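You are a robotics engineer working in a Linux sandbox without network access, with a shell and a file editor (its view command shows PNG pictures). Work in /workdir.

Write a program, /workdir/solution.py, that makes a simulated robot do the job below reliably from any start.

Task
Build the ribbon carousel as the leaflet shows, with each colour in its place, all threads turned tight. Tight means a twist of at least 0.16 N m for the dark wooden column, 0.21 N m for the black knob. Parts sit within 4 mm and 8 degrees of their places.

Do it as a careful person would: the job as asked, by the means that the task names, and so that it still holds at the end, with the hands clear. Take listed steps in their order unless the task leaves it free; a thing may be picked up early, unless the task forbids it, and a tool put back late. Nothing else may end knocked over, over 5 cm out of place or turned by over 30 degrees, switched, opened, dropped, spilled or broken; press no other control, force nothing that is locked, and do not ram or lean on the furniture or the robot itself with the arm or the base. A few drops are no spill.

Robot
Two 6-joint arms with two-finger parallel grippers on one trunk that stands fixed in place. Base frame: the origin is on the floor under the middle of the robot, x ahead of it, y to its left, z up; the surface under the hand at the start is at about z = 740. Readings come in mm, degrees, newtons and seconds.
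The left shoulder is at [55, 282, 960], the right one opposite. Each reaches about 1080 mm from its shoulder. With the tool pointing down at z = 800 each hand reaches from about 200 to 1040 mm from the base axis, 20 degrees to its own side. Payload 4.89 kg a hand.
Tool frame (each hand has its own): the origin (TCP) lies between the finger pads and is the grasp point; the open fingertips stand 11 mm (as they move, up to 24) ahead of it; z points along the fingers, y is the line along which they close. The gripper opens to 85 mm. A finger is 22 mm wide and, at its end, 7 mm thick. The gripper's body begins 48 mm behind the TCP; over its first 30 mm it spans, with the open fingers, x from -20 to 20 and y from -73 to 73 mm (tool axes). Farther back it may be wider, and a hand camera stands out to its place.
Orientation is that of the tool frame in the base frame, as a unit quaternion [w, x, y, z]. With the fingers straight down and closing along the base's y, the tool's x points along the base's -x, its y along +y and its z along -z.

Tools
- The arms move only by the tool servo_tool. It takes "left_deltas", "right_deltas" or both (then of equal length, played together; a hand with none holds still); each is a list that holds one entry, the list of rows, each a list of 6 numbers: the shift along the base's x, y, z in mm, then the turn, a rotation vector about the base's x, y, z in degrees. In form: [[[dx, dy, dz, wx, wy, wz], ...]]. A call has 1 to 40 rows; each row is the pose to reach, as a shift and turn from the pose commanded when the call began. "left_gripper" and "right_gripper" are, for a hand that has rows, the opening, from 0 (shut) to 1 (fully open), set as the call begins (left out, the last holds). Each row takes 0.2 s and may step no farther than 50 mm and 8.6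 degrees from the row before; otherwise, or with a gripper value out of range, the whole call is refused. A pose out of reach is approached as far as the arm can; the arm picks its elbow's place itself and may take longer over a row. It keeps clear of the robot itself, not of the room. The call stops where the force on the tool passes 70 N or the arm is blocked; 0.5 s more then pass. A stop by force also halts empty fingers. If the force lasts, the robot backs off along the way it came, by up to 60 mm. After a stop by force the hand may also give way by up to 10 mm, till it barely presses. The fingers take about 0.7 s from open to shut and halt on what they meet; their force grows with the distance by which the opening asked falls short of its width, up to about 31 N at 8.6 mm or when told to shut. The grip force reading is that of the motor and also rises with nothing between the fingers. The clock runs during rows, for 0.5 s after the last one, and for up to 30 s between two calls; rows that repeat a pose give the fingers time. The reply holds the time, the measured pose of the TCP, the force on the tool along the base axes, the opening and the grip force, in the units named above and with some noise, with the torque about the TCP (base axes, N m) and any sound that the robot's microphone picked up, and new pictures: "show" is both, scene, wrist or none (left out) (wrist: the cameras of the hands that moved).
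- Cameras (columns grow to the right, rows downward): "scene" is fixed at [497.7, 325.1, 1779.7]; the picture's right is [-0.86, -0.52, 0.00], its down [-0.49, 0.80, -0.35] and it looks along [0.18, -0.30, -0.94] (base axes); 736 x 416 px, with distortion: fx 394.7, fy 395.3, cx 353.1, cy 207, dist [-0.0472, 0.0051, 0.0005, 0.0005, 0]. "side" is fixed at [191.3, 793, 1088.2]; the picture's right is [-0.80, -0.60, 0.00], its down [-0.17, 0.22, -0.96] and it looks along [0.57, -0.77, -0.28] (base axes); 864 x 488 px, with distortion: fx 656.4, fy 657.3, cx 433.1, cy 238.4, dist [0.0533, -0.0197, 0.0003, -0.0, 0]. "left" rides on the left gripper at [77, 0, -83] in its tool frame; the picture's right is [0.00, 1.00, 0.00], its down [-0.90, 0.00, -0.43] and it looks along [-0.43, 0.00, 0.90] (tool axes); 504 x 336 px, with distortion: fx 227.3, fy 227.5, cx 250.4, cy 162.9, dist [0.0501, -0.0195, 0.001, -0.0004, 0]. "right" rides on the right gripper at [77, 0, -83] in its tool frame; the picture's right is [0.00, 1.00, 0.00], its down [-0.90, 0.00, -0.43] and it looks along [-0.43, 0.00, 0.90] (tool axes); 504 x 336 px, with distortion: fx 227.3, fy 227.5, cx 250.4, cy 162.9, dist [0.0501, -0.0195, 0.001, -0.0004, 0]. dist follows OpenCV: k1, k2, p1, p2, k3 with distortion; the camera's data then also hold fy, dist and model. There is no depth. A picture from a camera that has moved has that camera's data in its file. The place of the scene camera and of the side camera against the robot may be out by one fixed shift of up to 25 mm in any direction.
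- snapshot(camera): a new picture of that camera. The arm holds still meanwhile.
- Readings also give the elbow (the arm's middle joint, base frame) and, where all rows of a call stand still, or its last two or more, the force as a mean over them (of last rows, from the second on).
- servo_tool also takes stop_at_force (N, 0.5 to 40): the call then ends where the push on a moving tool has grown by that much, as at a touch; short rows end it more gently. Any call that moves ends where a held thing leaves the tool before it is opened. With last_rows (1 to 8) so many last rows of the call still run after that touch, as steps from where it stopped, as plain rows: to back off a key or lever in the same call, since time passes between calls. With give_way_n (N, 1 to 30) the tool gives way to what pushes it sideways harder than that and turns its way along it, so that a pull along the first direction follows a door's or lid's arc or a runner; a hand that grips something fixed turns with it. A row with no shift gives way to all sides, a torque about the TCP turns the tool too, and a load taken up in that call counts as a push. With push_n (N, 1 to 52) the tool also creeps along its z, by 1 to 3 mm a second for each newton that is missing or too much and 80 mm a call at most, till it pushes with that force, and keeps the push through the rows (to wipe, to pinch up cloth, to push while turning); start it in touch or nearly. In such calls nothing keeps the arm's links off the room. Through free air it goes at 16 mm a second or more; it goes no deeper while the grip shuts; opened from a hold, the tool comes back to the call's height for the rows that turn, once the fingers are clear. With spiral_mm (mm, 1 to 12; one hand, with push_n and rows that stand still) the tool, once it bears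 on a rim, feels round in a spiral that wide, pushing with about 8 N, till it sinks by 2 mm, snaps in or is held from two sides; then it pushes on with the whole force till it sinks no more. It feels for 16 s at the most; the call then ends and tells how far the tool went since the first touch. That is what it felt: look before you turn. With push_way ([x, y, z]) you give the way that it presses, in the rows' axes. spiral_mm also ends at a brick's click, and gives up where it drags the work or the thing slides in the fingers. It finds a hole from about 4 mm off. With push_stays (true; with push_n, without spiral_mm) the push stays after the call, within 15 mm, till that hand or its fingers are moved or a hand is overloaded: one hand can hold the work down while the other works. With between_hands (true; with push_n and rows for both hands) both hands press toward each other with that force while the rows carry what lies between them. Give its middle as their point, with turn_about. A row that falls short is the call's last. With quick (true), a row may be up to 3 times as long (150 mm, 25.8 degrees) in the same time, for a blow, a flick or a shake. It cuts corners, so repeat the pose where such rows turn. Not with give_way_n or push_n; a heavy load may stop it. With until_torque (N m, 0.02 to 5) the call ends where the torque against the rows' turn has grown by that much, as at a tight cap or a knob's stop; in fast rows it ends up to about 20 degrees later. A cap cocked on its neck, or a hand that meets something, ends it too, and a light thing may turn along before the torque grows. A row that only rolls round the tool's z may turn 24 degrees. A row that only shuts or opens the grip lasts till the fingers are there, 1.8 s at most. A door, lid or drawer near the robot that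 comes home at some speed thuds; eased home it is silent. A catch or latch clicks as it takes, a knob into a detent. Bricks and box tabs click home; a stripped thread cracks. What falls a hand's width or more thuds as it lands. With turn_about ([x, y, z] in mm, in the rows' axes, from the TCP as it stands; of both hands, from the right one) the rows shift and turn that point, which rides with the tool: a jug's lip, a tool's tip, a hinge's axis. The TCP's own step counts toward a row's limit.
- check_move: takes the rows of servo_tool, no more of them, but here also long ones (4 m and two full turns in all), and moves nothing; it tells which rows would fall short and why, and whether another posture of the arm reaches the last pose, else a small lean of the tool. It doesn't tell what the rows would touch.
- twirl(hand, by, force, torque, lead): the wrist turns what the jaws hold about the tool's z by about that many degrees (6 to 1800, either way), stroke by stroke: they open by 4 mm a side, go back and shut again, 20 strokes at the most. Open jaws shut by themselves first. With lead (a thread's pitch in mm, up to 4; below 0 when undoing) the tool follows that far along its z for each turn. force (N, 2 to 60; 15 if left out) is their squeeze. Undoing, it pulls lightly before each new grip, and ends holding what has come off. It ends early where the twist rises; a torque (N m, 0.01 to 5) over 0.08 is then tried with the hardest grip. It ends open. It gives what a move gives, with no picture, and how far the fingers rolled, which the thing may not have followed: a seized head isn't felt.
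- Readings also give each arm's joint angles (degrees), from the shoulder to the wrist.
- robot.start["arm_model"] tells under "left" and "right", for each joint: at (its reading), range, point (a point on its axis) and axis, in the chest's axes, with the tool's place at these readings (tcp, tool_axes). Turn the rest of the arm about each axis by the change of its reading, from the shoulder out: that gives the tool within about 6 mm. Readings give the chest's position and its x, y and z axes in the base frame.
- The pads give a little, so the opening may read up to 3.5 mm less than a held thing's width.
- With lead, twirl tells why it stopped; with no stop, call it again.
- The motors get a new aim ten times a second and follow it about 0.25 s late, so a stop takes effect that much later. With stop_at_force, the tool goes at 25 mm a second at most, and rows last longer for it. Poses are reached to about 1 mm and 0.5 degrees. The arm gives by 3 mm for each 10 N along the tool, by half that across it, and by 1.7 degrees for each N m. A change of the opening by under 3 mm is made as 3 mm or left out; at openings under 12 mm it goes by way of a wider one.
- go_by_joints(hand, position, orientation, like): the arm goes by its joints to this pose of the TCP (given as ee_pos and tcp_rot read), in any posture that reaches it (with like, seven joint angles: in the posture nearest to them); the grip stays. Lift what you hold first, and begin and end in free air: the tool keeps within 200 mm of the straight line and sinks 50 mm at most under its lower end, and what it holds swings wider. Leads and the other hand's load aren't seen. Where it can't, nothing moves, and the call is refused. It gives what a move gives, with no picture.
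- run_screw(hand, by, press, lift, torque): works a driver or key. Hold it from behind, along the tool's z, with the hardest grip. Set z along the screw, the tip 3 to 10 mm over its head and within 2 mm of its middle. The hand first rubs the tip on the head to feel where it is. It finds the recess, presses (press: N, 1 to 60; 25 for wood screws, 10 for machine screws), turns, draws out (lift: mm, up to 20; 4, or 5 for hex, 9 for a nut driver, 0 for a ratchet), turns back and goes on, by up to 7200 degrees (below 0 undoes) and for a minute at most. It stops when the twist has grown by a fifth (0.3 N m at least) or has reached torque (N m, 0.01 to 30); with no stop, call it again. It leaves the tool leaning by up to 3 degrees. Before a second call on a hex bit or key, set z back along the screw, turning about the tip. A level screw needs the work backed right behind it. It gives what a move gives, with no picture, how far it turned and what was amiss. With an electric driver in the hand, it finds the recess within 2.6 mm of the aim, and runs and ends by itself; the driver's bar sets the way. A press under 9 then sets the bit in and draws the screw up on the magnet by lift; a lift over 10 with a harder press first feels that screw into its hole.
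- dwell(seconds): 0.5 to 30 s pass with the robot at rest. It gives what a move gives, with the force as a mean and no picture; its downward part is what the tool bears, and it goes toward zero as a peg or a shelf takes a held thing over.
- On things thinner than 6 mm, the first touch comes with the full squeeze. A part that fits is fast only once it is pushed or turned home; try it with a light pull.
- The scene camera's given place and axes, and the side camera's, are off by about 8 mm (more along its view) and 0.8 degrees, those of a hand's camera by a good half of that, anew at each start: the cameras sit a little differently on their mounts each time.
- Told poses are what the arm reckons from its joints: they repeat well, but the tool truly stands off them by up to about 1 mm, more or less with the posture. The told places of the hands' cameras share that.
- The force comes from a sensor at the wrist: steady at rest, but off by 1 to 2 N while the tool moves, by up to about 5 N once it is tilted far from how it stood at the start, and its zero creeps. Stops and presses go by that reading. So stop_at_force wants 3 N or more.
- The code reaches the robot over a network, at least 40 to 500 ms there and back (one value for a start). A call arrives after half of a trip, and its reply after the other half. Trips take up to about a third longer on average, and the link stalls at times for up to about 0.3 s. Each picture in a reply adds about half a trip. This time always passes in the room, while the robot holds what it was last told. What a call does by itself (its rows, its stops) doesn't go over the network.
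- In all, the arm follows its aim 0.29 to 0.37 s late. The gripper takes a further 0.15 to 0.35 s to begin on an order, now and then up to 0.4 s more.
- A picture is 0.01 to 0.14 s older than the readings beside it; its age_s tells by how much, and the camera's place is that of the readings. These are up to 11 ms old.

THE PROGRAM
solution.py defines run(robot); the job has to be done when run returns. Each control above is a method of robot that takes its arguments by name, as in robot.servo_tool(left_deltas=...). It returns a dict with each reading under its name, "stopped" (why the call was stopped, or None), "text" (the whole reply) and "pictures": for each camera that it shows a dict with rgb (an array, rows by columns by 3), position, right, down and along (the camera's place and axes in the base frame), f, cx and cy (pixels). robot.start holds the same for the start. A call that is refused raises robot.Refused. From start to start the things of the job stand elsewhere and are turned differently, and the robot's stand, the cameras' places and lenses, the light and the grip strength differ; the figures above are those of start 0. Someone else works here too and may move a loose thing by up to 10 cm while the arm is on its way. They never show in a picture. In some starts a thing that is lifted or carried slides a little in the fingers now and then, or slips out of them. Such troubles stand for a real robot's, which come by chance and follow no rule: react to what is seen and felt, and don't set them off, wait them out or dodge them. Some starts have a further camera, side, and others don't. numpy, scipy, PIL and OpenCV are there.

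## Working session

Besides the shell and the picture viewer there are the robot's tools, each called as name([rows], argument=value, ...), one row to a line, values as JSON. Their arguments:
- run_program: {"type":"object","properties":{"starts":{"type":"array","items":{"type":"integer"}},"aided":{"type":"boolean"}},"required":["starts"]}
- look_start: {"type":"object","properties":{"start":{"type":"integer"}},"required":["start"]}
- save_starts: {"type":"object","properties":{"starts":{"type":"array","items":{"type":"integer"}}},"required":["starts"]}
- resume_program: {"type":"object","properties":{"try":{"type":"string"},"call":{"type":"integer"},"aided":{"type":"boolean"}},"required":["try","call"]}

Start 0 reads:
time_s: 0.0
left_ee_pos: [530.7, 269.0, 1034.1]
left_tcp_rot: [0.001, 0.0, 1.0, 0.0]
left_force: [0.0, 0.0, 0.0]
left_wrist_torque: [0.0, 0.0, 0.0]
left_opening: 85.1
left_finger_force: 0.1
left_joint angles: [2.0, -0.2, 0.0, 106.3, 106.2, 90.0, 2.0]
left_elbow: [59.1, 413.1, 1384.8]
right_ee_pos: [579.4, -209.0, 1073.8]
right_tcp_rot: [0.0, 0.0, 1.0, 0.0]
right_force: [0.0, 0.0, 0.0]
right_wrist_torque: [0.0, 0.0, 0.0]
right_opening: 85.1
right_finger_force: 0.0
right_joint angles: [8.3, 7.8, 0.0, 91.8, 99.6, 90.0, 8.3]
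right_elbow: [116.1, -405.0, 1380.8]
chest position: [-0.0, -0.1, 959.9]
chest axes: [[1.0, -0.0004, 0.0], [0.0004, 1.0, 0.0], [0.0, 0.0, 1.0]]
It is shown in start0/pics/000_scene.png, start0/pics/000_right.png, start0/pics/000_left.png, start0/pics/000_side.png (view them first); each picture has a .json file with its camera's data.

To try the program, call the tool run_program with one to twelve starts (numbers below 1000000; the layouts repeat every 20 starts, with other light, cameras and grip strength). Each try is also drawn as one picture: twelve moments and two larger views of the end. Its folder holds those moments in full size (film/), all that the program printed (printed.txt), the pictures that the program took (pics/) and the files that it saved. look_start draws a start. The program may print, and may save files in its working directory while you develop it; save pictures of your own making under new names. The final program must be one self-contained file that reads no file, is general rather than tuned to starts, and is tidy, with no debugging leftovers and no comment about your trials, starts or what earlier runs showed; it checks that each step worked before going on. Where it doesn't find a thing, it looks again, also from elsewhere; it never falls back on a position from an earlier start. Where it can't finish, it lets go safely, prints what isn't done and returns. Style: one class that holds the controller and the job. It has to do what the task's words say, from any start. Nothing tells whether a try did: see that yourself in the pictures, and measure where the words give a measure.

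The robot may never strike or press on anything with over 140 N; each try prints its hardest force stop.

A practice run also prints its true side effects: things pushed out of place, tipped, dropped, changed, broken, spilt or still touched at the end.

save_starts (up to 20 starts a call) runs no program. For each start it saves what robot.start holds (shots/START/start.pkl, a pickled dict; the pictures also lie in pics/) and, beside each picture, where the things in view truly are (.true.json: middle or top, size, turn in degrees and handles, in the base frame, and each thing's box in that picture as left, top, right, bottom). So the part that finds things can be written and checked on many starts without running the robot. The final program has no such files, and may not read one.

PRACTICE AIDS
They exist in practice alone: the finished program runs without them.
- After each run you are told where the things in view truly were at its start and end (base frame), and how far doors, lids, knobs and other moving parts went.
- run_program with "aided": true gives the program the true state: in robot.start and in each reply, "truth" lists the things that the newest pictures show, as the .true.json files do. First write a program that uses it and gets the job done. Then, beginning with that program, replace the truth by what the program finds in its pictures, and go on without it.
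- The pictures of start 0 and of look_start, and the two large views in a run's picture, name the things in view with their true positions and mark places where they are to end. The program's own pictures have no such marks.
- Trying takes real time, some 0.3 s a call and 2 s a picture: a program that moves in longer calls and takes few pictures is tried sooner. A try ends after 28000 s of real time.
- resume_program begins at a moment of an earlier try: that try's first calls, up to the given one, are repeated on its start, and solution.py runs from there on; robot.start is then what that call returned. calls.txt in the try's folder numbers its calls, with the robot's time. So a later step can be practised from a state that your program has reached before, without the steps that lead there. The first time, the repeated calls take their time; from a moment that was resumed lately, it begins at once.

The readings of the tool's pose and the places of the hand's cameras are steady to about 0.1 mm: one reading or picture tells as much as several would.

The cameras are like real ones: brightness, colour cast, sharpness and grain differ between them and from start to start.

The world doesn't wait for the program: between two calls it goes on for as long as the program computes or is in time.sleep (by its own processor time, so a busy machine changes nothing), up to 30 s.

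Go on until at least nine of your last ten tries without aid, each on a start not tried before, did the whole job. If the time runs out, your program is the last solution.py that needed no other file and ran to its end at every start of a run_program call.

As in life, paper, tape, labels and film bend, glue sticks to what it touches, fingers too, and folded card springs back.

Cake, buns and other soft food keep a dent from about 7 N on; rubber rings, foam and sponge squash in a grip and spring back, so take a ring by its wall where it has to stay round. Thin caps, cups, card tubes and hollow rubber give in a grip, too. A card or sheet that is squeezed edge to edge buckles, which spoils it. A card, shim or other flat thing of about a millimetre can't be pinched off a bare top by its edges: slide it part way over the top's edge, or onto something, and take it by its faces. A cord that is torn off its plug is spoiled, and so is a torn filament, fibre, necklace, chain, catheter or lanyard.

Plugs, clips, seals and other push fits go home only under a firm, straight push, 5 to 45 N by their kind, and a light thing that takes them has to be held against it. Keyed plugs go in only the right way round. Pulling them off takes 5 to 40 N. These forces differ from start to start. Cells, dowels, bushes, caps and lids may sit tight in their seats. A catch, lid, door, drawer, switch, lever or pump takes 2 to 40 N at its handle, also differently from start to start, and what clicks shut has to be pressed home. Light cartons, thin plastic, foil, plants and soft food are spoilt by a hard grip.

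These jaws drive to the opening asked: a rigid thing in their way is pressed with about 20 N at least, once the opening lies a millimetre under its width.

```bash
cd /workdir; ls -laR . | head -60; for f in start0/pics/*.json; do echo $f; cat $f; echo; done; nproc; free -g; python3 -V; pip list 2>/dev/null
```

```text
.:
total 16
drwxr-xr-x  4 agent agent 4096 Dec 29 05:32 .
drwxr-xr-x 22 root  root  4096 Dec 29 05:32 ..
drwxr-xr-x  2 agent agent 4096 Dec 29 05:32 pics
drwxr-xr-x  3 agent agent 4096 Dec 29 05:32 start0

./pics:
total 8
drwxr-xr-x 2 agent agent 4096 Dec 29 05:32 .
drwxr-xr-x 4 agent agent 4096 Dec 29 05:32 ..

./start0:
total 12
drwxr-xr-x 3 agent agent 4096 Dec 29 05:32 .
drwxr-xr-x 4 agent agent 4096 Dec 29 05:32 ..
drwxr-xr-x 2 agent agent 4096 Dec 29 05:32 pics

./start0/pics:
total 1436
drwxr-xr-x 2 agent agent   4096 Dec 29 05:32 .
drwxr-xr-x 3 agent agent   4096 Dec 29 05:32 ..
-rw-r--r-- 1 agent agent    270 Jan  1  1970 000_left.json
-rw-r--r-- 1 agent agent 205076 Jan  1  1970 000_left.png
-rw-r--r-- 1 agent agent    271 Jan  1  1970 000_right.json
-rw-r--r-- 1 agent agent 271627 Jan  1  1970 000_right.png
-rw-r--r-- 1 agent agent    273 Jan  1  1970 000_scene.json
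-rw-r--r-- 1 agent agent 442256 Jan  1  1970 000_scene.png
-rw-r--r-- 1 agent agent    272 Jan  1  1970 000_side.json
-rw-r--r-- 1 agent agent 517600 Jan  1  1970 000_side.png
start0/pics/000_left.json
{"position": [455.0, 268.4, 1117.2], "right": [0.0021, 1.0, 0.0006], "down": [0.902, -0.0021, 0.4317], "along": [0.4317, -0.0004, -0.902], "f": 227.3, "cx": 250.4, "cy": 162.9, "fy": 227.5, "dist": [0.0501, -0.0195, 0.001, -0.0004, 0], "model": "radial", "age_s": 0.017}
start0/pics/000_right.json
{"position": [503.2, -209.4, 1156.4], "right": [0.002, 1.0, 0.0015], "down": [0.9023, -0.0025, 0.4311], "along": [0.4311, 0.0004, -0.9023], "f": 227.3, "cx": 250.4, "cy": 162.9, "fy": 227.5, "dist": [0.0501, -0.0195, 0.001, -0.0004, 0], "model": "radial", "age_s": 0.042}
start0/pics/000_scene.json
{"position": [497.7, 325.1, 1779.7], "right": [-0.856, -0.517, 0.0], "down": [-0.4852, 0.8033, -0.3453], "along": [0.1785, -0.2955, -0.9385], "f": 394.7, "cx": 353.1, "cy": 207.0, "fy": 395.3, "dist": [-0.0472, 0.0051, 0.0005, 0.0005, 0], "model": "radial", "age_s": 0.046}
start0/pics/000_side.json
{"position": [191.3, 793.0, 1088.2], "right": [-0.8036, -0.5952, 0.0], "down": [-0.166, 0.2241, -0.9603], "along": [0.5716, -0.7717, -0.2789], "f": 656.4, "cx": 433.1, "cy": 238.4, "fy": 657.3, "dist": [0.0533, -0.0197, 0.0003, -0.0, 0], "model": "radial", "age_s": 0.033}
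2
               total        used        free      shared  buff/cache   available
Mem:               3           0           3           0           0           3
Swap:              0           0           0
Python 3.13.15
```

View /workdir/start0/pics/000_scene.png

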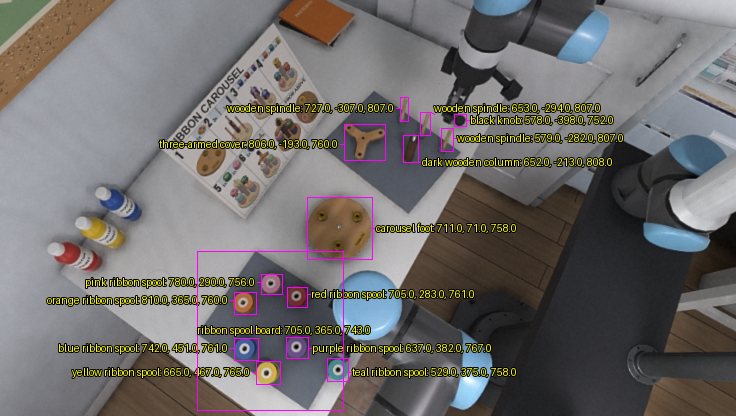

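View /workdir/start0/pics/000_right.png

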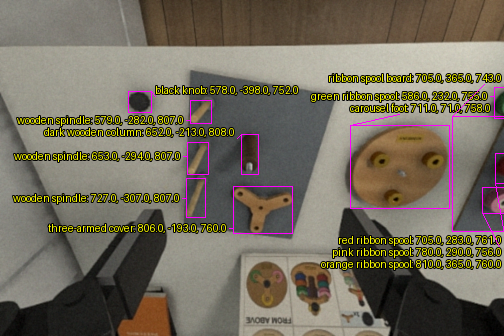

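View /workdir/start0/pics/000_left.png

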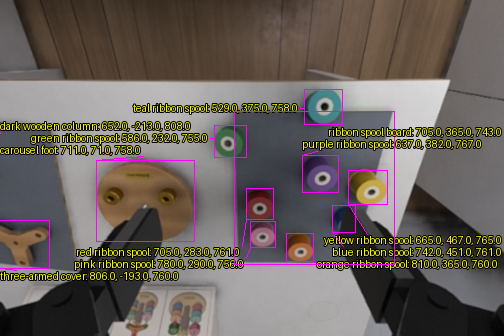

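View /workdir/start0/pics/000_side.png

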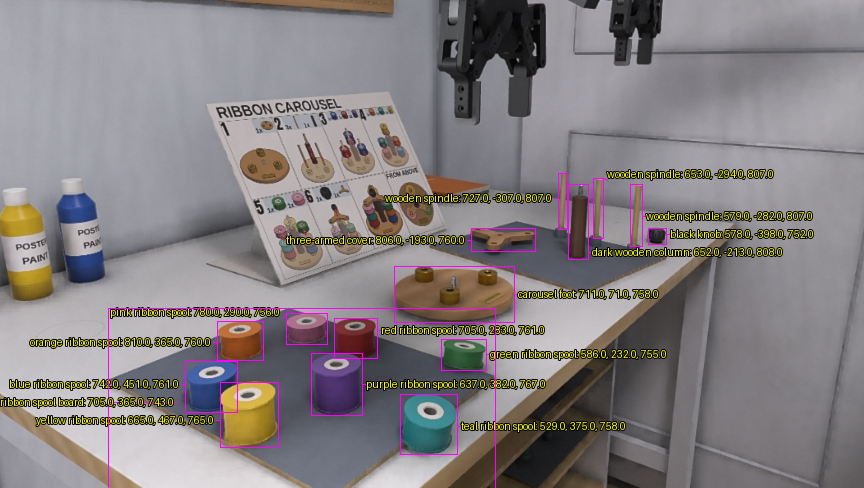

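save_starts(starts=[0,1,2,3,4,5,6,7,8,9,10,11,12,13,14,15,16,17,18,19])

```text
shots/0: start.pkl, pics/000_scene.true.json, pics/000_right.true.json, pics/000_left.true.json, pics/000_side.true.json
shots/1: start.pkl, pics/000_scene.true.json, pics/000_right.true.json, pics/000_left.true.json, pics/000_side.true.json
shots/2: start.pkl, pics/000_scene.true.json, pics/000_right.true.json, pics/000_left.true.json, pics/000_side.true.json
shots/3: start.pkl, pics/000_scene.true.json, pics/000_right.true.json, pics/000_left.true.json, pics/000_side.true.json
shots/4: start.pkl, pics/000_scene.true.json, pics/000_right.true.json, pics/000_left.true.json, pics/000_side.true.json
shots/5: start.pkl, pics/000_scene.true.json, pics/000_right.true.json, pics/000_left.true.json, pics/000_side.true.json
shots/6: start.pkl, pics/000_scene.true.json, pics/000_right.true.json, pics/000_left.true.json, pics/000_side.true.json
shots/7: start.pkl, pics/000_scene.true.json, pics/000_right.true.json, pics/000_left.true.json, pics/000_side.true.json
shots/8: start.pkl, pics/000_scene.true.json, pics/000_right.true.json, pics/000_left.true.json, pics/000_side.true.json
shots/9: start.pkl, pics/000_scene.true.json, pics/000_right.true.json, pics/000_left.true.json, pics/000_side.true.json
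shots/10: start.pkl, pics/000_scene.true.json, pics/000_right.true.json, pics/000_left.true.json, pics/000_side.true.json
shots/11: start.pkl, pics/000_scene.true.json, pics/000_right.true.json, pics/000_left.true.json, pics/000_side.true.json
shots/12: start.pkl, pics/000_scene.true.json, pics/000_right.true.json, pics/000_left.true.json, pics/000_side.true.json
shots/13: start.pkl, pics/000_scene.true.json, pics/000_right.true.json, pics/000_left.true.json, pics/000_side.true.json
shots/14: start.pkl, pics/000_scene.true.json, pics/000_right.true.json, pics/000_left.true.json, pics/000_side.true.json
shots/15: start.pkl, pics/000_scene.true.json, pics/000_right.true.json, pics/000_left.true.json, pics/000_side.true.json
shots/16: start.pkl, pics/000_scene.true.json, pics/000_right.true.json, pics/000_left.true.json, pics/000_side.true.json
shots/17: start.pkl, pics/000_scene.true.json, pics/000_right.true.json, pics/000_left.true.json, pics/000_side.true.json
shots/18: start.pkl, pics/000_scene.true.json, pics/000_right.true.json, pics/000_left.true.json, pics/000_side.true.json
shots/19: start.pkl, pics/000_scene.true.json, pics/000_right.true.json, pics/000_left.true.json, pics/000_side.true.json
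```

```bash
cd /workdir; ls -la shots/0 shots/0/pics; cat shots/0/pics/000_scene.true.json; echo; python3 -c "
import pickle
d=pickle.load(open('shots/0/start.pkl','rb'))
for k,v in d.items():
    if k=='pictures':
        for c,p in v.items():
            print(c,{a:(b if a!='rgb' else b.shape) for a,b in p.items()})
    else: print(k,':',v)
import numpy,scipy,cv2,PIL
print(numpy.__version__,scipy.__version__,cv2.__version__,PIL.__version__)
"; python3 -c "import matplotlib; print(matplotlib.__version__)"
```

```text
shots/0:
total 3144
drwxr-xr-x  3 agent agent    4096 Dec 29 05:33 .
drwxr-xr-x 22 agent agent    4096 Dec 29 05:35 ..
drwxr-xr-x  2 agent agent    4096 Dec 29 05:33 pics
-rw-r--r--  1 agent agent 3204935 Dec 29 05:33 start.pkl

shots/0/pics:
total 1412
drwxr-xr-x 2 agent agent   4096 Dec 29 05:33 .
drwxr-xr-x 3 agent agent   4096 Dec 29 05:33 ..
-rw-r--r-- 1 agent agent    270 Jan  1  1970 000_left.json
-rw-r--r-- 1 agent agent 191623 Jan  1  1970 000_left.png
-rw-r--r-- 1 agent agent   2731 Jan  1  1970 000_left.true.json
-rw-r--r-- 1 agent agent    271 Jan  1  1970 000_right.json
-rw-r--r-- 1 agent agent 263323 Jan  1  1970 000_right.png
-rw-r--r-- 1 agent agent   2732 Jan  1  1970 000_right.true.json
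-rw-r--r-- 1 agent agent    273 Jan  1  1970 000_scene.json
-rw-r--r-- 1 agent agent 431604 Jan  1  1970 000_scene.png
-rw-r--r-- 1 agent agent   2820 Jan  1  1970 000_scene.true.json
-rw-r--r-- 1 agent agent    272 Jan  1  1970 000_side.json
-rw-r--r-- 1 agent agent 511479 Jan  1  1970 000_side.png
-rw-r--r-- 1 agent agent   2850 Jan  1  1970 000_side.true.json
{"time_s": 0.0, "things": [{"name": "carousel foot", "centre": [711.0, 71.0, 758.0], "size": [172.0, 172.0, 36.0], "yaw": -91.0, "tilt": 0, "foot_top_z": [740.0, 776.0], "box": [307, 197, 372, 259]}, {"name": "wooden spindle", "centre": [579.0, -282.0, 807.0], "size": [10.0, 10.0, 122.0], "yaw": -100.0, "tilt": 0, "foot_top_z": [746.0, 868.0], "box": [441, 128, 453, 151]}, {"name": "wooden spindle", "centre": [653.0, -294.0, 807.0], "size": [10.0, 10.0, 122.0], "yaw": -100.0, "tilt": 0, "foot_top_z": [746.0, 868.0], "box": [420, 112, 430, 135]}, {"name": "wooden spindle", "centre": [727.0, -307.0, 807.0], "size": [10.0, 10.0, 122.0], "yaw": -100.0, "tilt": 0, "foot_top_z": [746.0, 868.0], "box": [400, 97, 408, 121]}, {"name": "purple ribbon spool", "centre": [637.0, 382.0, 767.0], "size": [48.0, 48.0, 42.0], "yaw": -96.0, "tilt": 0, "foot_top_z": [746.0, 788.0], "box": [286, 337, 308, 358]}, {"name": "yellow ribbon spool", "centre": [665.0, 467.0, 765.0], "size": [48.0, 48.0, 38.0], "yaw": -40.0, "tilt": 0, "foot_top_z": [746.0, 784.0], "box": [256, 361, 280, 384]}, {"name": "red ribbon spool", "centre": [705.0, 283.0, 761.0], "size": [48.0, 48.0, 30.0], "yaw": -90.0, "tilt": 0, "foot_top_z": [746.0, 776.0], "box": [287, 287, 307, 307]}, {"name": "teal ribbon spool", "centre": [529.0, 375.0, 758.0], "size": [48.0, 48.0, 28.0], "yaw": -135.0, "tilt": 11, "foot_top_z": [738.0, 778.0], "box": [327, 358, 348, 381]},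 {"name": "pink ribbon spool", "centre": [780.0, 290.0, 756.0], "size": [48.0, 48.0, 20.0], "yaw": -53.0, "tilt": 0, "foot_top_z": [746.0, 766.0], "box": [261, 274, 282, 294]}, {"name": "blue ribbon spool", "centre": [742.0, 451.0, 761.0], "size": [48.0, 48.0, 30.0], "yaw": -8.0, "tilt": 0, "foot_top_z": [746.0, 776.0], "box": [234, 338, 258, 360]}, {"name": "orange ribbon spool", "centre": [810.0, 365.0, 760.0], "size": [48.0, 48.0, 28.0], "yaw": -90.0, "tilt": 0, "foot_top_z": [746.0, 774.0], "box": [234, 292, 256, 314]}, {"name": "green ribbon spool", "centre": [586.0, 232.0, 755.0], "size": [48.0, 48.0, 20.0], "yaw": -35.0, "tilt": 12, "foot_top_z": [738.0, 771.0]}, {"name": "three-armed cover", "centre": [806.0, -193.0, 760.0], "size": [120.0, 108.0, 9.0], "yaw": -100.0, "tilt": 0, "foot_top_z": [756.0, 765.0], "box": [344, 124, 385, 160]}, {"name": "dark wooden column", "centre": [652.0, -213.0, 808.0], "size": [28.0, 27.0, 125.0], "yaw": -100.0, "tilt": 0, "foot_top_z": [746.0, 871.0], "box": [403, 135, 418, 162]}, {"name": "black knob", "centre": [578.0, -398.0, 752.0], "size": [32.0, 32.0, 25.0], "yaw": 91.0, "tilt": 0, "foot_top_z": [740.0, 765.0], "box": [454, 114, 466, 126]}, {"name": "ribbon spool board", "centre": [705.0, 365.0, 743.0], "size": [250.0, 330.0, 6.0], "yaw": -90.0, "tilt": 0, "foot_top_z": [740.0, 746.0], "box": [197, 251, 343, 410]}]}
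stopped : None
text : time_s: 0.0
left_ee_pos: [530.7, 269.0, 1034.1]
left_tcp_rot: [0.001, 0.0, 1.0, 0.0]
left_force: [0.0, 0.0, 0.0]
left_wrist_torque: [0.0, 0.0, 0.0]
left_opening: 85.1
left_finger_force: 0.1
left_joint angles: [2.0, -0.2, 0.0, 106.3, 106.2, 90.0, 2.0]
left_elbow: [59.1, 413.1, 1384.8]
right_ee_pos: [579.4, -209.0, 1073.8]
right_tcp_rot: [0.0, 0.0, 1.0, 0.0]
right_force: [0.0, 0.0, 0.0]
right_wrist_torque: [0.0, 0.0, 0.0]
right_opening: 85.1
right_finger_force: 0.0
right_joint angles: [8.3, 7.8, 0.0, 91.8, 99.6, 90.0, 8.3]
right_elbow: [116.1, -405.0, 1380.8]
chest position: [-0.0, -0.1, 959.9]
chest axes: [[1.0, -0.0004, 0.0], [0.0004, 1.0, 0.0], [0.0, 0.0, 1.0]]
time_s : 0.0
left_ee_pos : [530.7, 269.0, 1034.1]
left_tcp_rot : [0.001, 0.0, 1.0, 0.0]
left_force : [0.0, 0.0, 0.0]
left_wrist_torque : [0.0, 0.0, 0.0]
left_opening : 85.1
left_finger_force : 0.1
left_joint angles : [2.0, -0.2, 0.0, 106.3, 106.2, 90.0, 2.0]
left_elbow : [59.1, 413.1, 1384.8]
right_ee_pos : [579.4, -209.0, 1073.8]
right_tcp_rot : [0.0, 0.0, 1.0, 0.0]
right_force : [0.0, 0.0, 0.0]
right_wrist_torque : [0.0, 0.0, 0.0]
right_opening : 85.1
right_finger_force : 0.0
right_joint angles : [8.3, 7.8, 0.0, 91.8, 99.6, 90.0, 8.3]
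right_elbow : [116.1, -405.0, 1380.8]
chest position : [-0.0, -0.1, 959.9]
chest axes : [[1.0, -0.0004, 0.0], [0.0004, 1.0, 0.0], [0.0, 0.0, 1.0]]
scene {'position': array([ 497.7,  325.1, 1779.7]), 'right': array([-0.856, -0.517,  0.   ]), 'down': array([-0.4852,  0.8033, -0.3453]), 'along': array([ 0.1785, -0.2955, -0.9385]), 'f': 394.7, 'cx': 353.1, 'cy': 207.0, 'fy': 395.3, 'dist': array([-0.0472,  0.0051,  0.0005,  0.0005,  0.    ]), 'model': 'radial', 'age_s': 0.046, 'rgb': (416, 736, 3)}
right {'position': array([ 503.2, -209.4, 1156.4]), 'right': array([0.002 , 1.    , 0.0015]), 'down': array([ 0.9023, -0.0025,  0.4311]), 'along': array([ 4.311e-01,  4.000e-04, -9.023e-01]), 'f': 227.3, 'cx': 250.4, 'cy': 162.9, 'fy': 227.5, 'dist': array([ 0.0501, -0.0195,  0.001 , -0.0004,  0.    ]), 'model': 'radial', 'age_s': 0.042, 'rgb': (336, 504, 3)}
left {'position': array([ 455. ,  268.4, 1117.2]), 'right': array([2.1e-03, 1.0e+00, 6.0e-04]), 'down': array([ 0.902 , -0.0021,  0.4317]), 'along': array([ 4.317e-01, -4.000e-04, -9.020e-01]), 'f': 227.3, 'cx': 250.4, 'cy': 162.9, 'fy': 227.5, 'dist': array([ 0.0501, -0.0195,  0.001 , -0.0004,  0.    ]), 'model': 'radial', 'age_s': 0.017, 'rgb': (336, 504, 3)}
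side {'position': array([ 191.3,  793. , 1088.2]), 'right': array([-0.8036, -0.5952,  0.    ]), 'down': array([-0.166 ,  0.2241, -0.9603]), 'along': array([ 0.5716, -0.7717, -0.2789]), 'f': 656.4, 'cx': 433.1, 'cy': 238.4, 'fy': 657.3, 'dist': array([ 0.0533, -0.0197,  0.0003, -0.    ,  0.    ]), 'model': 'radial', 'age_s': 0.033, 'rgb': (488, 864, 3)}
arm_model : {'left': {'at': [2.03, -0.16, 0.0, 106.29, 106.19, 89.96, 2.01], 'range': [[-170.0, 170.0], [-95.0, 112.0], [0.0, 0.0], [2.0, 164.0], [-66.0, 273.0], [-170.0, 170.0], [-175.0, 175.0]], 'point': [[60.0, 420.0, 0.0], [55.1, 282.1, 0.0], [55.1, 282.1, 0.0], [58.6, 413.0, 425.0], [434.9, 399.7, 316.1], [430.4, 272.8, 316.1], [530.5, 269.2, 216.2]], 'axis': [[0.0, 0.0, -1.0], [0.0354, 0.9994, 0.0], [0.0, 0.0, 0.0], [0.0354, 0.9994, 0.0], [-0.0354, -0.9994, 0.0], [0.9994, -0.0354, 0.0011], [-0.0011, 0.0007, 1.0]], 'slides': [False, False, False, False, False, False, False], 'tcp': [530.6, 269.1, 74.2], 'tool_axes': [[-1.0, 0.0004, -0.0011], [0.0004, 1.0, -0.0007], [0.0011, -0.0007, -1.0]]}, 'right': {'at': [8.31, 7.81, 0.0, 91.79, 99.64, 89.98, 8.33], 'range': [[-170.0, 170.0], [-95.0, 112.0], [0.0, 0.0], [2.0, 164.0], [-66.0, 273.0], [-170.0, 170.0], [-175.0, 175.0]], 'point': [[60.0, -420.0, 0.0], [40.1, -283.4, 0.0], [40.1, -283.4, 0.0], [116.1, -404.7, 421.1], [498.6, -348.9, 355.7], [480.2, -223.2, 355.7], [579.3, -208.7, 255.8]], 'axis': [[0.0, 0.0, 1.0], [-0.1445, 0.9895, 0.0], [0.0, 0.0, 0.0], [-0.1445, 0.9895, 0.0], [0.1445, -0.9895, 0.0], [-0.9895, -0.1445, -0.0007], [0.0006, 0.0004, -1.0]], 'slides': [False, False, False, False, False, False, False], 'tcp': [579.3, -208.7, 113.7], 'tool_axes': [[-1.0, 0.0004, -0.0006], [0.0004, 1.0, 0.0004], [0.0006, 0.0004, -1.0]]}}
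2.3.5 1.16.1 4.12.0 12.3.0Traceback (most recent call last):
  File "<string>", line 1, in <module>
    import matplotlib; print(matplotlib.__version__)
    ^^^^^^^^^^^^^^^^^
ModuleNotFoundError: No module named 'matplotlib'
```

```bash
cd /workdir; mkdir -p dev view; cat > dev/listtruth.py <<'E'
import json,glob,pickle,sys
for s in range(20):
    T={}
    for f in sorted(glob.glob(f'shots/{s}/pics/*.true.json')):
        for t in json.load(open(f))['things']:
            T[(t['name'],tuple(t['centre']))]=t
    d=pickle.load(open(f'shots/{s}/start.pkl','rb'))
    print('== start',s, list(d['pictures']), d['left_ee_pos'], d['right_ee_pos'], d['chest position'], 'scene',d['pictures']['scene']['position'])
    print('  '+'; '.join(f"{t['name'].replace(' ribbon spool','').replace('wooden ','').replace('three-armed ','').replace('carousel ','')} {[int(x) for x in t['centre']]}"+(f" h{int(t['size'][2])}" if 'spool' in t['name'] else '')+(f" y{int(t['yaw'])}" if 'ribbon spool' not in t['name'][-12:] and 'spindle' not in t['name'] and 'knob' not in t['name'] else '')+(f" T{t['tilt']}" if t['tilt'] else '') for k,t in sorted(T.items())))
E
python3 dev/listtruth.py
```

```text
== start 0 ['scene', 'right', 'left', 'side'] [530.7, 269.0, 1034.1] [579.4, -209.0, 1073.8] [-0.0, -0.1, 959.9] scene [ 497.7  325.1 1779.7]
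  black knob [578, -398, 752]; blue [742, 451, 761] h30; foot [711, 71, 758] y-91; dark column [652, -213, 808] y-100; green [586, 232, 755] h20 T12; orange [810, 365, 760] h28; pink [780, 290, 756] h20; purple [637, 382, 767] h42; red [705, 283, 761] h30; ribbon spool board [705, 365, 743] h6 y-90; teal [529, 375, 758] h28 T11; cover [806, -193, 760] y-100; spindle [579, -282, 807]; spindle [653, -294, 807]; spindle [727, -307, 807]; yellow [665, 467, 765] h38
== start 1 ['scene', 'right', 'left', 'side'] [532.3, 175.3, 1014.5] [644.6, -316.0, 1035.1] [0.2, 0.0, 959.9] scene [ 464.2  261.7 1750.1]
  black knob [564, -194, 758]; blue [734, 349, 761] h30; foot [702, -10, 758] y-135; parts board [713, -290, 751] y-91; dark column [653, -299, 808] y-91; green [638, 240, 756] h20; orange [788, 246, 760] h28; pink [657, 401, 756] h20; purple [533, 214, 766] h42 T13; red [707, 237, 761] h30; teal [576, 400, 760] h28; cover [803, -257, 760] y-91; spindle [592, -378, 807]; spindle [667, -379, 807]; spindle [741, -381, 807]; yellow [658, 328, 765] h38
== start 2 ['scene', 'right', 'left', 'side'] [636.8, 288.5, 1086.7] [691.6, -262.8, 1028.8] [-0.1, 0.1, 960.1] scene [ 370.8  109.1 1796.6]
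  black knob [655, -284, 758]; blue [655, 365, 761] h30; foot [663, -1, 758] y87; parts board [668, -269, 751] y-94; dark column [608, -274, 808] y-94; green [539, 235, 755] h20 T13; orange [760, 365, 760] h28; pink [629, 462, 756] h20; purple [564, 313, 767] h42; red [644, 297, 761] h30; teal [481, 412, 758] h28 T11; cover [759, -240, 760] y-94; spindle [542, -350, 807]; spindle [617, -355, 807]; spindle [692, -361, 807]; yellow [738, 278, 765] h38
== start 3 ['scene', 'right', 'left', 'side'] [690.0, 390.8, 1009.1] [629.2, -278.0, 1073.1] [0.1, -0.1, 959.9] scene [ 371.5   31.9 1782.2]
  black knob [539, -127, 755] T19; blue [671, 321, 761] h30; foot [602, 80, 758] y-32; dark column [595, -275, 808] y-90; green [538, 266, 756] h20; orange [763, 381, 760] h28; pink [625, 468, 756] h20; purple [550, 364, 767] h42; red [754, 301, 761] h30; ribbon spool board [655, 366, 743] h6 y-89; teal [548, 446, 760] h28; cover [744, -230, 760] y-90; spindle [535, -355, 807]; spindle [610, -355, 807]; spindle [685, -355, 807]; yellow [692, 431, 765] h38
== start 4 ['scene', 'right', 'left', 'side'] [659.3, 383.6, 1078.9] [675.7, -277.6, 1001.1] [0.0, -0.0, 960.0] scene [ 513.8  182.6 1794.4]
  black knob [798, -321, 758]; blue [698, 371, 761] h30; foot [651, 14, 758] y34; parts board [709, -253, 751] y-91; dark column [649, -262, 808] y-91; green [529, 312, 755] h20 T12; orange [769, 349, 760] h28; pink [657, 462, 756] h20; purple [623, 272, 767] h42; red [701, 289, 761] h30; teal [574, 481, 760] h28; cover [798, -220, 760] y-91; spindle [587, -342, 807]; spindle [662, -343, 807]; spindle [737, -344, 807]; yellow [807, 422, 765] h38
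== start 5 ['scene', 'right', 'left', 'side'] [598.4, 401.6, 1019.4] [639.7, -162.6, 1005.8] [-0.2, -0.0, 959.8] scene [ 413.1  171.6 1781.3]
  black knob [529, -226, 758]; blue [707, 420, 761] h30; foot [651, 91, 758] y-59; parts board [649, -205, 751] y-84; dark column [590, -221, 808] y-84; green [609, 322, 756] h20; orange [747, 356, 760] h28; pink [628, 429, 756] h20; purple [533, 350, 767] h42; red [679, 325, 761] h30; teal [500, 493, 760] h28; cover [734, -161, 760] y-84; spindle [539, -307, 807]; spindle [613, -299, 807]; spindle [688, -291, 807]; yellow [766, 500, 765] h38
== start 6 ['scene', 'right', 'left', 'side'] [534.5, 168.9, 1076.3] [522.6, -332.8, 1056.8] [0.0, -0.0, 959.9] scene [ 590.1  -18.8 1797.5]
  black knob [717, -230, 758]; blue [755, 265, 761] h30; foot [791, -35, 758] y-1; parts board [757, -358, 751] y-101; dark column [696, -356, 808] y-101; green [592, 136, 755] h20 T12; orange [840, 243, 760] h28; pink [755, 347, 756] h20; purple [926, 334, 766] h42 T14; red [711, 203, 761] h30; teal [683, 397, 759] h28 T12; cover [851, -340, 760] y-101; spindle [622, -423, 807]; spindle [695, -437, 807]; spindle [769, -452, 807]; yellow [831, 325, 765] h38
== start 7 ['scene', 'right', 'left', 'side'] [602.1, 189.6, 1092.2] [624.9, -252.9, 1071.1] [-0.0, -0.1, 960.0] scene [ 743.7  259.9 1841.1]
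  black knob [464, -451, 756] T90; blue [662, 337, 761] h30; foot [712, -48, 758] y22; parts board [650, -311, 751] y-88; dark column [591, -324, 808] y-88; green [586, 205, 756] h20; orange [766, 268, 760] h28; pink [662, 414, 756] h20; purple [570, 307, 767] h42; red [684, 244, 761] h30; teal [477, 380, 758] h28 T12; cover [738, -273, 760] y-88; spindle [534, -406, 807]; spindle [609, -403, 807]; spindle [684, -400, 807]; yellow [755, 408, 765] h38
== start 8 ['scene', 'right', 'left', 'side'] [544.8, 356.2, 997.3] [532.9, -173.2, 1090.6] [0.2, -0.1, 959.9] scene [ 543.1  324.  1755.8]
  black knob [853, -302, 758]; blue [746, 413, 761] h30; foot [776, 83, 758] y-93; dark column [701, -210, 808] y-92; green [651, 278, 755] h20 T12; orange [828, 389, 760] h28; pink [735, 508, 756] h20; purple [647, 374, 767] h42; red [739, 327, 761] h30; ribbon spool board [746, 413, 743] h6 y-88; teal [656, 474, 760] h28; cover [851, -169, 760] y-92; spindle [639, -288, 807]; spindle [714, -290, 807]; spindle [789, -293, 807]; yellow [840, 505, 765] h38
== start 9 ['scene', 'right', 'left', 'side'] [570.8, 346.0, 990.0] [552.1, -98.1, 1040.5] [0.1, 0.3, 959.9] scene [ 699.3   37.7 2173.7]
  black knob [475, -244, 758]; blue [605, 415, 761] h30; foot [553, 93, 758] y16; dark column [548, -224, 808] y-78; green [461, 326, 756] h20; orange [706, 452, 760] h28; pink [710, 326, 756] h20; purple [463, 492, 767] h42; red [605, 333, 761] h30; ribbon spool board [605, 415, 743] h6 y-90; teal [430, 416, 758] h28 T11; cover [684, -149, 760] y-78; spindle [506, -314, 807]; spindle [579, -299, 807]; spindle [653, -283, 807]; yellow [710, 521, 765] h38
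== start 10 ['scene', 'right', 'left', 'side'] [511.6, 229.5, 1081.6] [593.4, -338.9, 1028.4] [-0.1, 0.0, 959.8] scene [ 934.3  329.  2101.9]
  black knob [623, -247, 758]; blue [618, 315, 761] h30; foot [733, -63, 758] y16; parts board [655, -315, 751] y-90; dark column [595, -325, 808] y-90; green [505, 193, 756] h20; orange [722, 317, 760] h28; pink [636, 403, 756] h20; purple [717, 452, 765] h42 T11; red [655, 233, 761] h30; teal [493, 362, 760] h28; cover [744, -280, 760] y-90; spindle [535, -405, 807]; spindle [610, -405, 807]; spindle [685, -405, 807]; yellow [761, 238, 765] h38
== start 11 ['scene', 'right', 'left', 'side'] [649.2, 393.9, 1011.6] [545.0, -129.2, 1089.5] [-0.0, 0.2, 960.1] scene [ 962.1  213.6 1760.3]
  black knob [576, -64, 755] T90; blue [716, 418, 761] h30; foot [678, 82, 758] y-110; dark column [645, -225, 808] y-90; green [654, 532, 756] h20; orange [788, 433, 760] h28; pink [803, 345, 756] h20; purple [565, 328, 767] h42; red [664, 335, 761] h30; ribbon spool board [701, 418, 743] h6 y-92; teal [572, 531, 760] h28; cover [794, -180, 760] y-90; spindle [585, -305, 807]; spindle [660, -305, 807]; spindle [735, -305, 807]; yellow [745, 511, 765] h38
== start 12 ['scene', 'right', 'left', 'side'] [592.3, 302.5, 1028.7] [552.8, -215.1, 994.2] [-0.0, -0.2, 960.1] scene [ 939.7  394.5 2113.4]
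  black knob [567, -169, 758]; blue [655, 415, 761] h30; foot [615, 48, 758] y-175; parts board [644, -211, 751] y-91; dark column [584, -220, 808] y-91; green [509, 335, 756] h20; orange [730, 361, 760] h28; pink [652, 483, 756] h20; purple [584, 433, 767] h42; red [607, 329, 761] h30; teal [544, 533, 760] h28; cover [733, -178, 760] y-91; spindle [522, -299, 807]; spindle [597, -300, 807]; spindle [672, -302, 807]; yellow [764, 510, 765] h38
== start 13 ['scene', 'right', 'left', 'side'] [695.9, 352.6, 1039.6] [541.2, -145.4, 1082.1] [0.0, -0.2, 959.9] scene [ 357.3 -101.4 2099.1]
  black knob [555, -95, 758]; blue [669, 410, 761] h30; foot [664, 100, 758] y-174; dark column [650, -197, 808] y-95; green [535, 285, 755] h20 T11; orange [817, 362, 760] h28; pink [705, 497, 756] h20; purple [543, 487, 767] h42; red [665, 329, 761] h30; ribbon spool board [705, 415, 743] h6 y-90; teal [626, 536, 760] h28; cover [802, -167, 760] y-95; spindle [582, -271, 807]; spindle [657, -278, 807]; spindle [732, -285, 807]; yellow [786, 494, 765] h38
== start 14 ['scene', 'right', 'left', 'side'] [638.5, 361.2, 1028.1] [585.0, -208.5, 1030.6] [0.1, -0.0, 960.0] scene [ 840.1   74.7 1788.7]
  black knob [628, -102, 758]; blue [655, 415, 761] h30; foot [601, 81, 758] y-41; dark column [601, -201, 808] y-91; green [534, 285, 755] h20 T13; orange [727, 473, 760] h28; pink [621, 486, 756] h20; purple [491, 457, 767] h42; red [655, 333, 761] h30; ribbon spool board [655, 415, 743] h6 y-90; teal [719, 548, 759] h28 T12; cover [751, -159, 760] y-91; spindle [539, -279, 807]; spindle [614, -281, 807]; spindle [689, -283, 807]; yellow [742, 338, 765] h38
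== start 15 ['scene', 'right', 'left', 'side'] [681.9, 392.7, 1003.9] [678.9, -208.5, 995.0] [0.1, 0.0, 960.1] scene [ 283.9   30.8 1768.1]
  black knob [717, -270, 758]; blue [605, 415, 761] h30; foot [574, 104, 758] y53; parts board [605, -215, 751] y-90; dark column [545, -225, 808] y-90; green [500, 333, 756] h20; orange [708, 383, 760] h28; pink [564, 503, 756] h20; purple [515, 407, 767] h42; red [605, 333, 761] h30; teal [429, 317, 758] h28 T11; cover [694, -180, 760] y-90; spindle [485, -305, 807]; spindle [560, -305, 807]; spindle [635, -305, 807]; yellow [715, 507, 765] h38
== start 16 ['scene', 'right', 'left', 'side'] [551.6, 275.1, 986.0] [698.4, -346.0, 1049.2] [-0.1, -0.1, 959.9] scene [ 436.9   43.1 1749.3]
  black knob [757, -181, 758]; blue [823, 309, 761] h30; foot [773, -17, 758] y-155; dark column [717, -309, 808] y-85; green [682, 183, 755] h20 T13; orange [848, 229, 760] h28; pink [697, 308, 756] h20; purple [582, 204, 766] h42 T12; red [755, 233, 761] h30; ribbon spool board [755, 315, 743] h6 y-90; teal [582, 381, 759] h28 T12; cover [861, -251, 760] y-85; spindle [664, -394, 807]; spindle [739, -387, 807]; spindle [814, -380, 807]; yellow [827, 404, 765] h38
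== start 17 ['scene', 'right', 'left', 'side'] [667.5, 314.8, 986.6] [541.2, -142.8, 1042.6] [0.1, -0.1, 959.8] scene [ 767.  -113.6 1780.3]
  black knob [508, -141, 758]; blue [665, 357, 761] h30; foot [598, 76, 758] y59; dark column [601, -263, 808] y-85; green [487, 259, 754] h20 T11; orange [768, 306, 760] h28; pink [646, 444, 756] h20; purple [569, 384, 767] h42; red [623, 275, 761] h30; ribbon spool board [665, 357, 743] h6 y-92; teal [567, 461, 760] h28; cover [745, -206, 760] y-85; spindle [548, -348, 807]; spindle [623, -341, 807]; spindle [697, -335, 807]; yellow [723, 460, 765] h38
== start 18 ['scene', 'right', 'left', 'side'] [661.4, 368.0, 989.2] [662.6, -189.4, 1009.4] [-0.0, 0.2, 959.8] scene [ 106.1  723.9 1913. ]
  black knob [489, -343, 752]; blue [638, 420, 761] h30; foot [699, 93, 758] y-110; dark column [603, -221, 808] y-93; green [565, 286, 755] h20 T12; orange [753, 416, 760] h28; pink [625, 527, 756] h20; purple [539, 460, 767] h42; red [723, 325, 761] h30; ribbon spool board [667, 416, 743] h6 y-92; teal [555, 526, 760] h28; cover [753, -183, 760] y-93; spindle [539, -298, 807]; spindle [614, -301, 807]; spindle [688, -305, 807]; yellow [711, 489, 765] h38
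== start 19 ['scene', 'right', 'left', 'side'] [679.4, 408.9, 1040.1] [573.1, -161.9, 1055.6] [0.1, -0.0, 960.0] scene [ 323.5  218.1 1773.7]
  black knob [434, -316, 755] T90; blue [585, 287, 761] h30; foot [627, 50, 758] y149; dark column [561, -242, 808] y-86; green [452, 273, 756] h20; orange [702, 396, 760] h28; pink [605, 447, 756] h20; purple [526, 464, 767] h42; red [705, 291, 761] h30; ribbon spool board [605, 365, 743] h6 y-90; teal [444, 472, 760] h28; cover [706, -186, 760] y-86; spindle [507, -326, 807]; spindle [582, -320, 807]; spindle [657, -315, 807]; yellow [625, 373, 765] h38
```

```bash
cd /workdir; python3 -c "
import cv2,numpy as np
ims=[]
for s in range(20):
    im=cv2.imread(f'shots/{s}/pics/000_scene.png'); print(s,im.shape)
    im=cv2.resize(im,(736,416)); cv2.putText(im,str(s),(5,25),0,0.9,(0,255,255),2); ims.append(im)
for k in range(0,20,10):
    a=ims[k:k+10]+[np.zeros_like(ims[0])]*2
    cv2.imwrite(f'view/scenes{k}.png',np.vstack([np.hstack(a[i:i+3]) for i in range(0,12,3)]))
"
```

```text
0 (416, 736, 3)
1 (416, 736, 3)
2 (416, 736, 3)
3 (416, 736, 3)
4 (416, 736, 3)
5 (416, 736, 3)
6 (416, 736, 3)
7 (416, 736, 3)
8 (416, 736, 3)
9 (416, 736, 3)
10 (416, 736, 3)
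11 (416, 736, 3)
12 (416, 736, 3)
13 (416, 736, 3)
14 (416, 736, 3)
15 (416, 736, 3)
16 (416, 736, 3)
17 (416, 736, 3)
18 (416, 736, 3)
19 (416, 736, 3)
```

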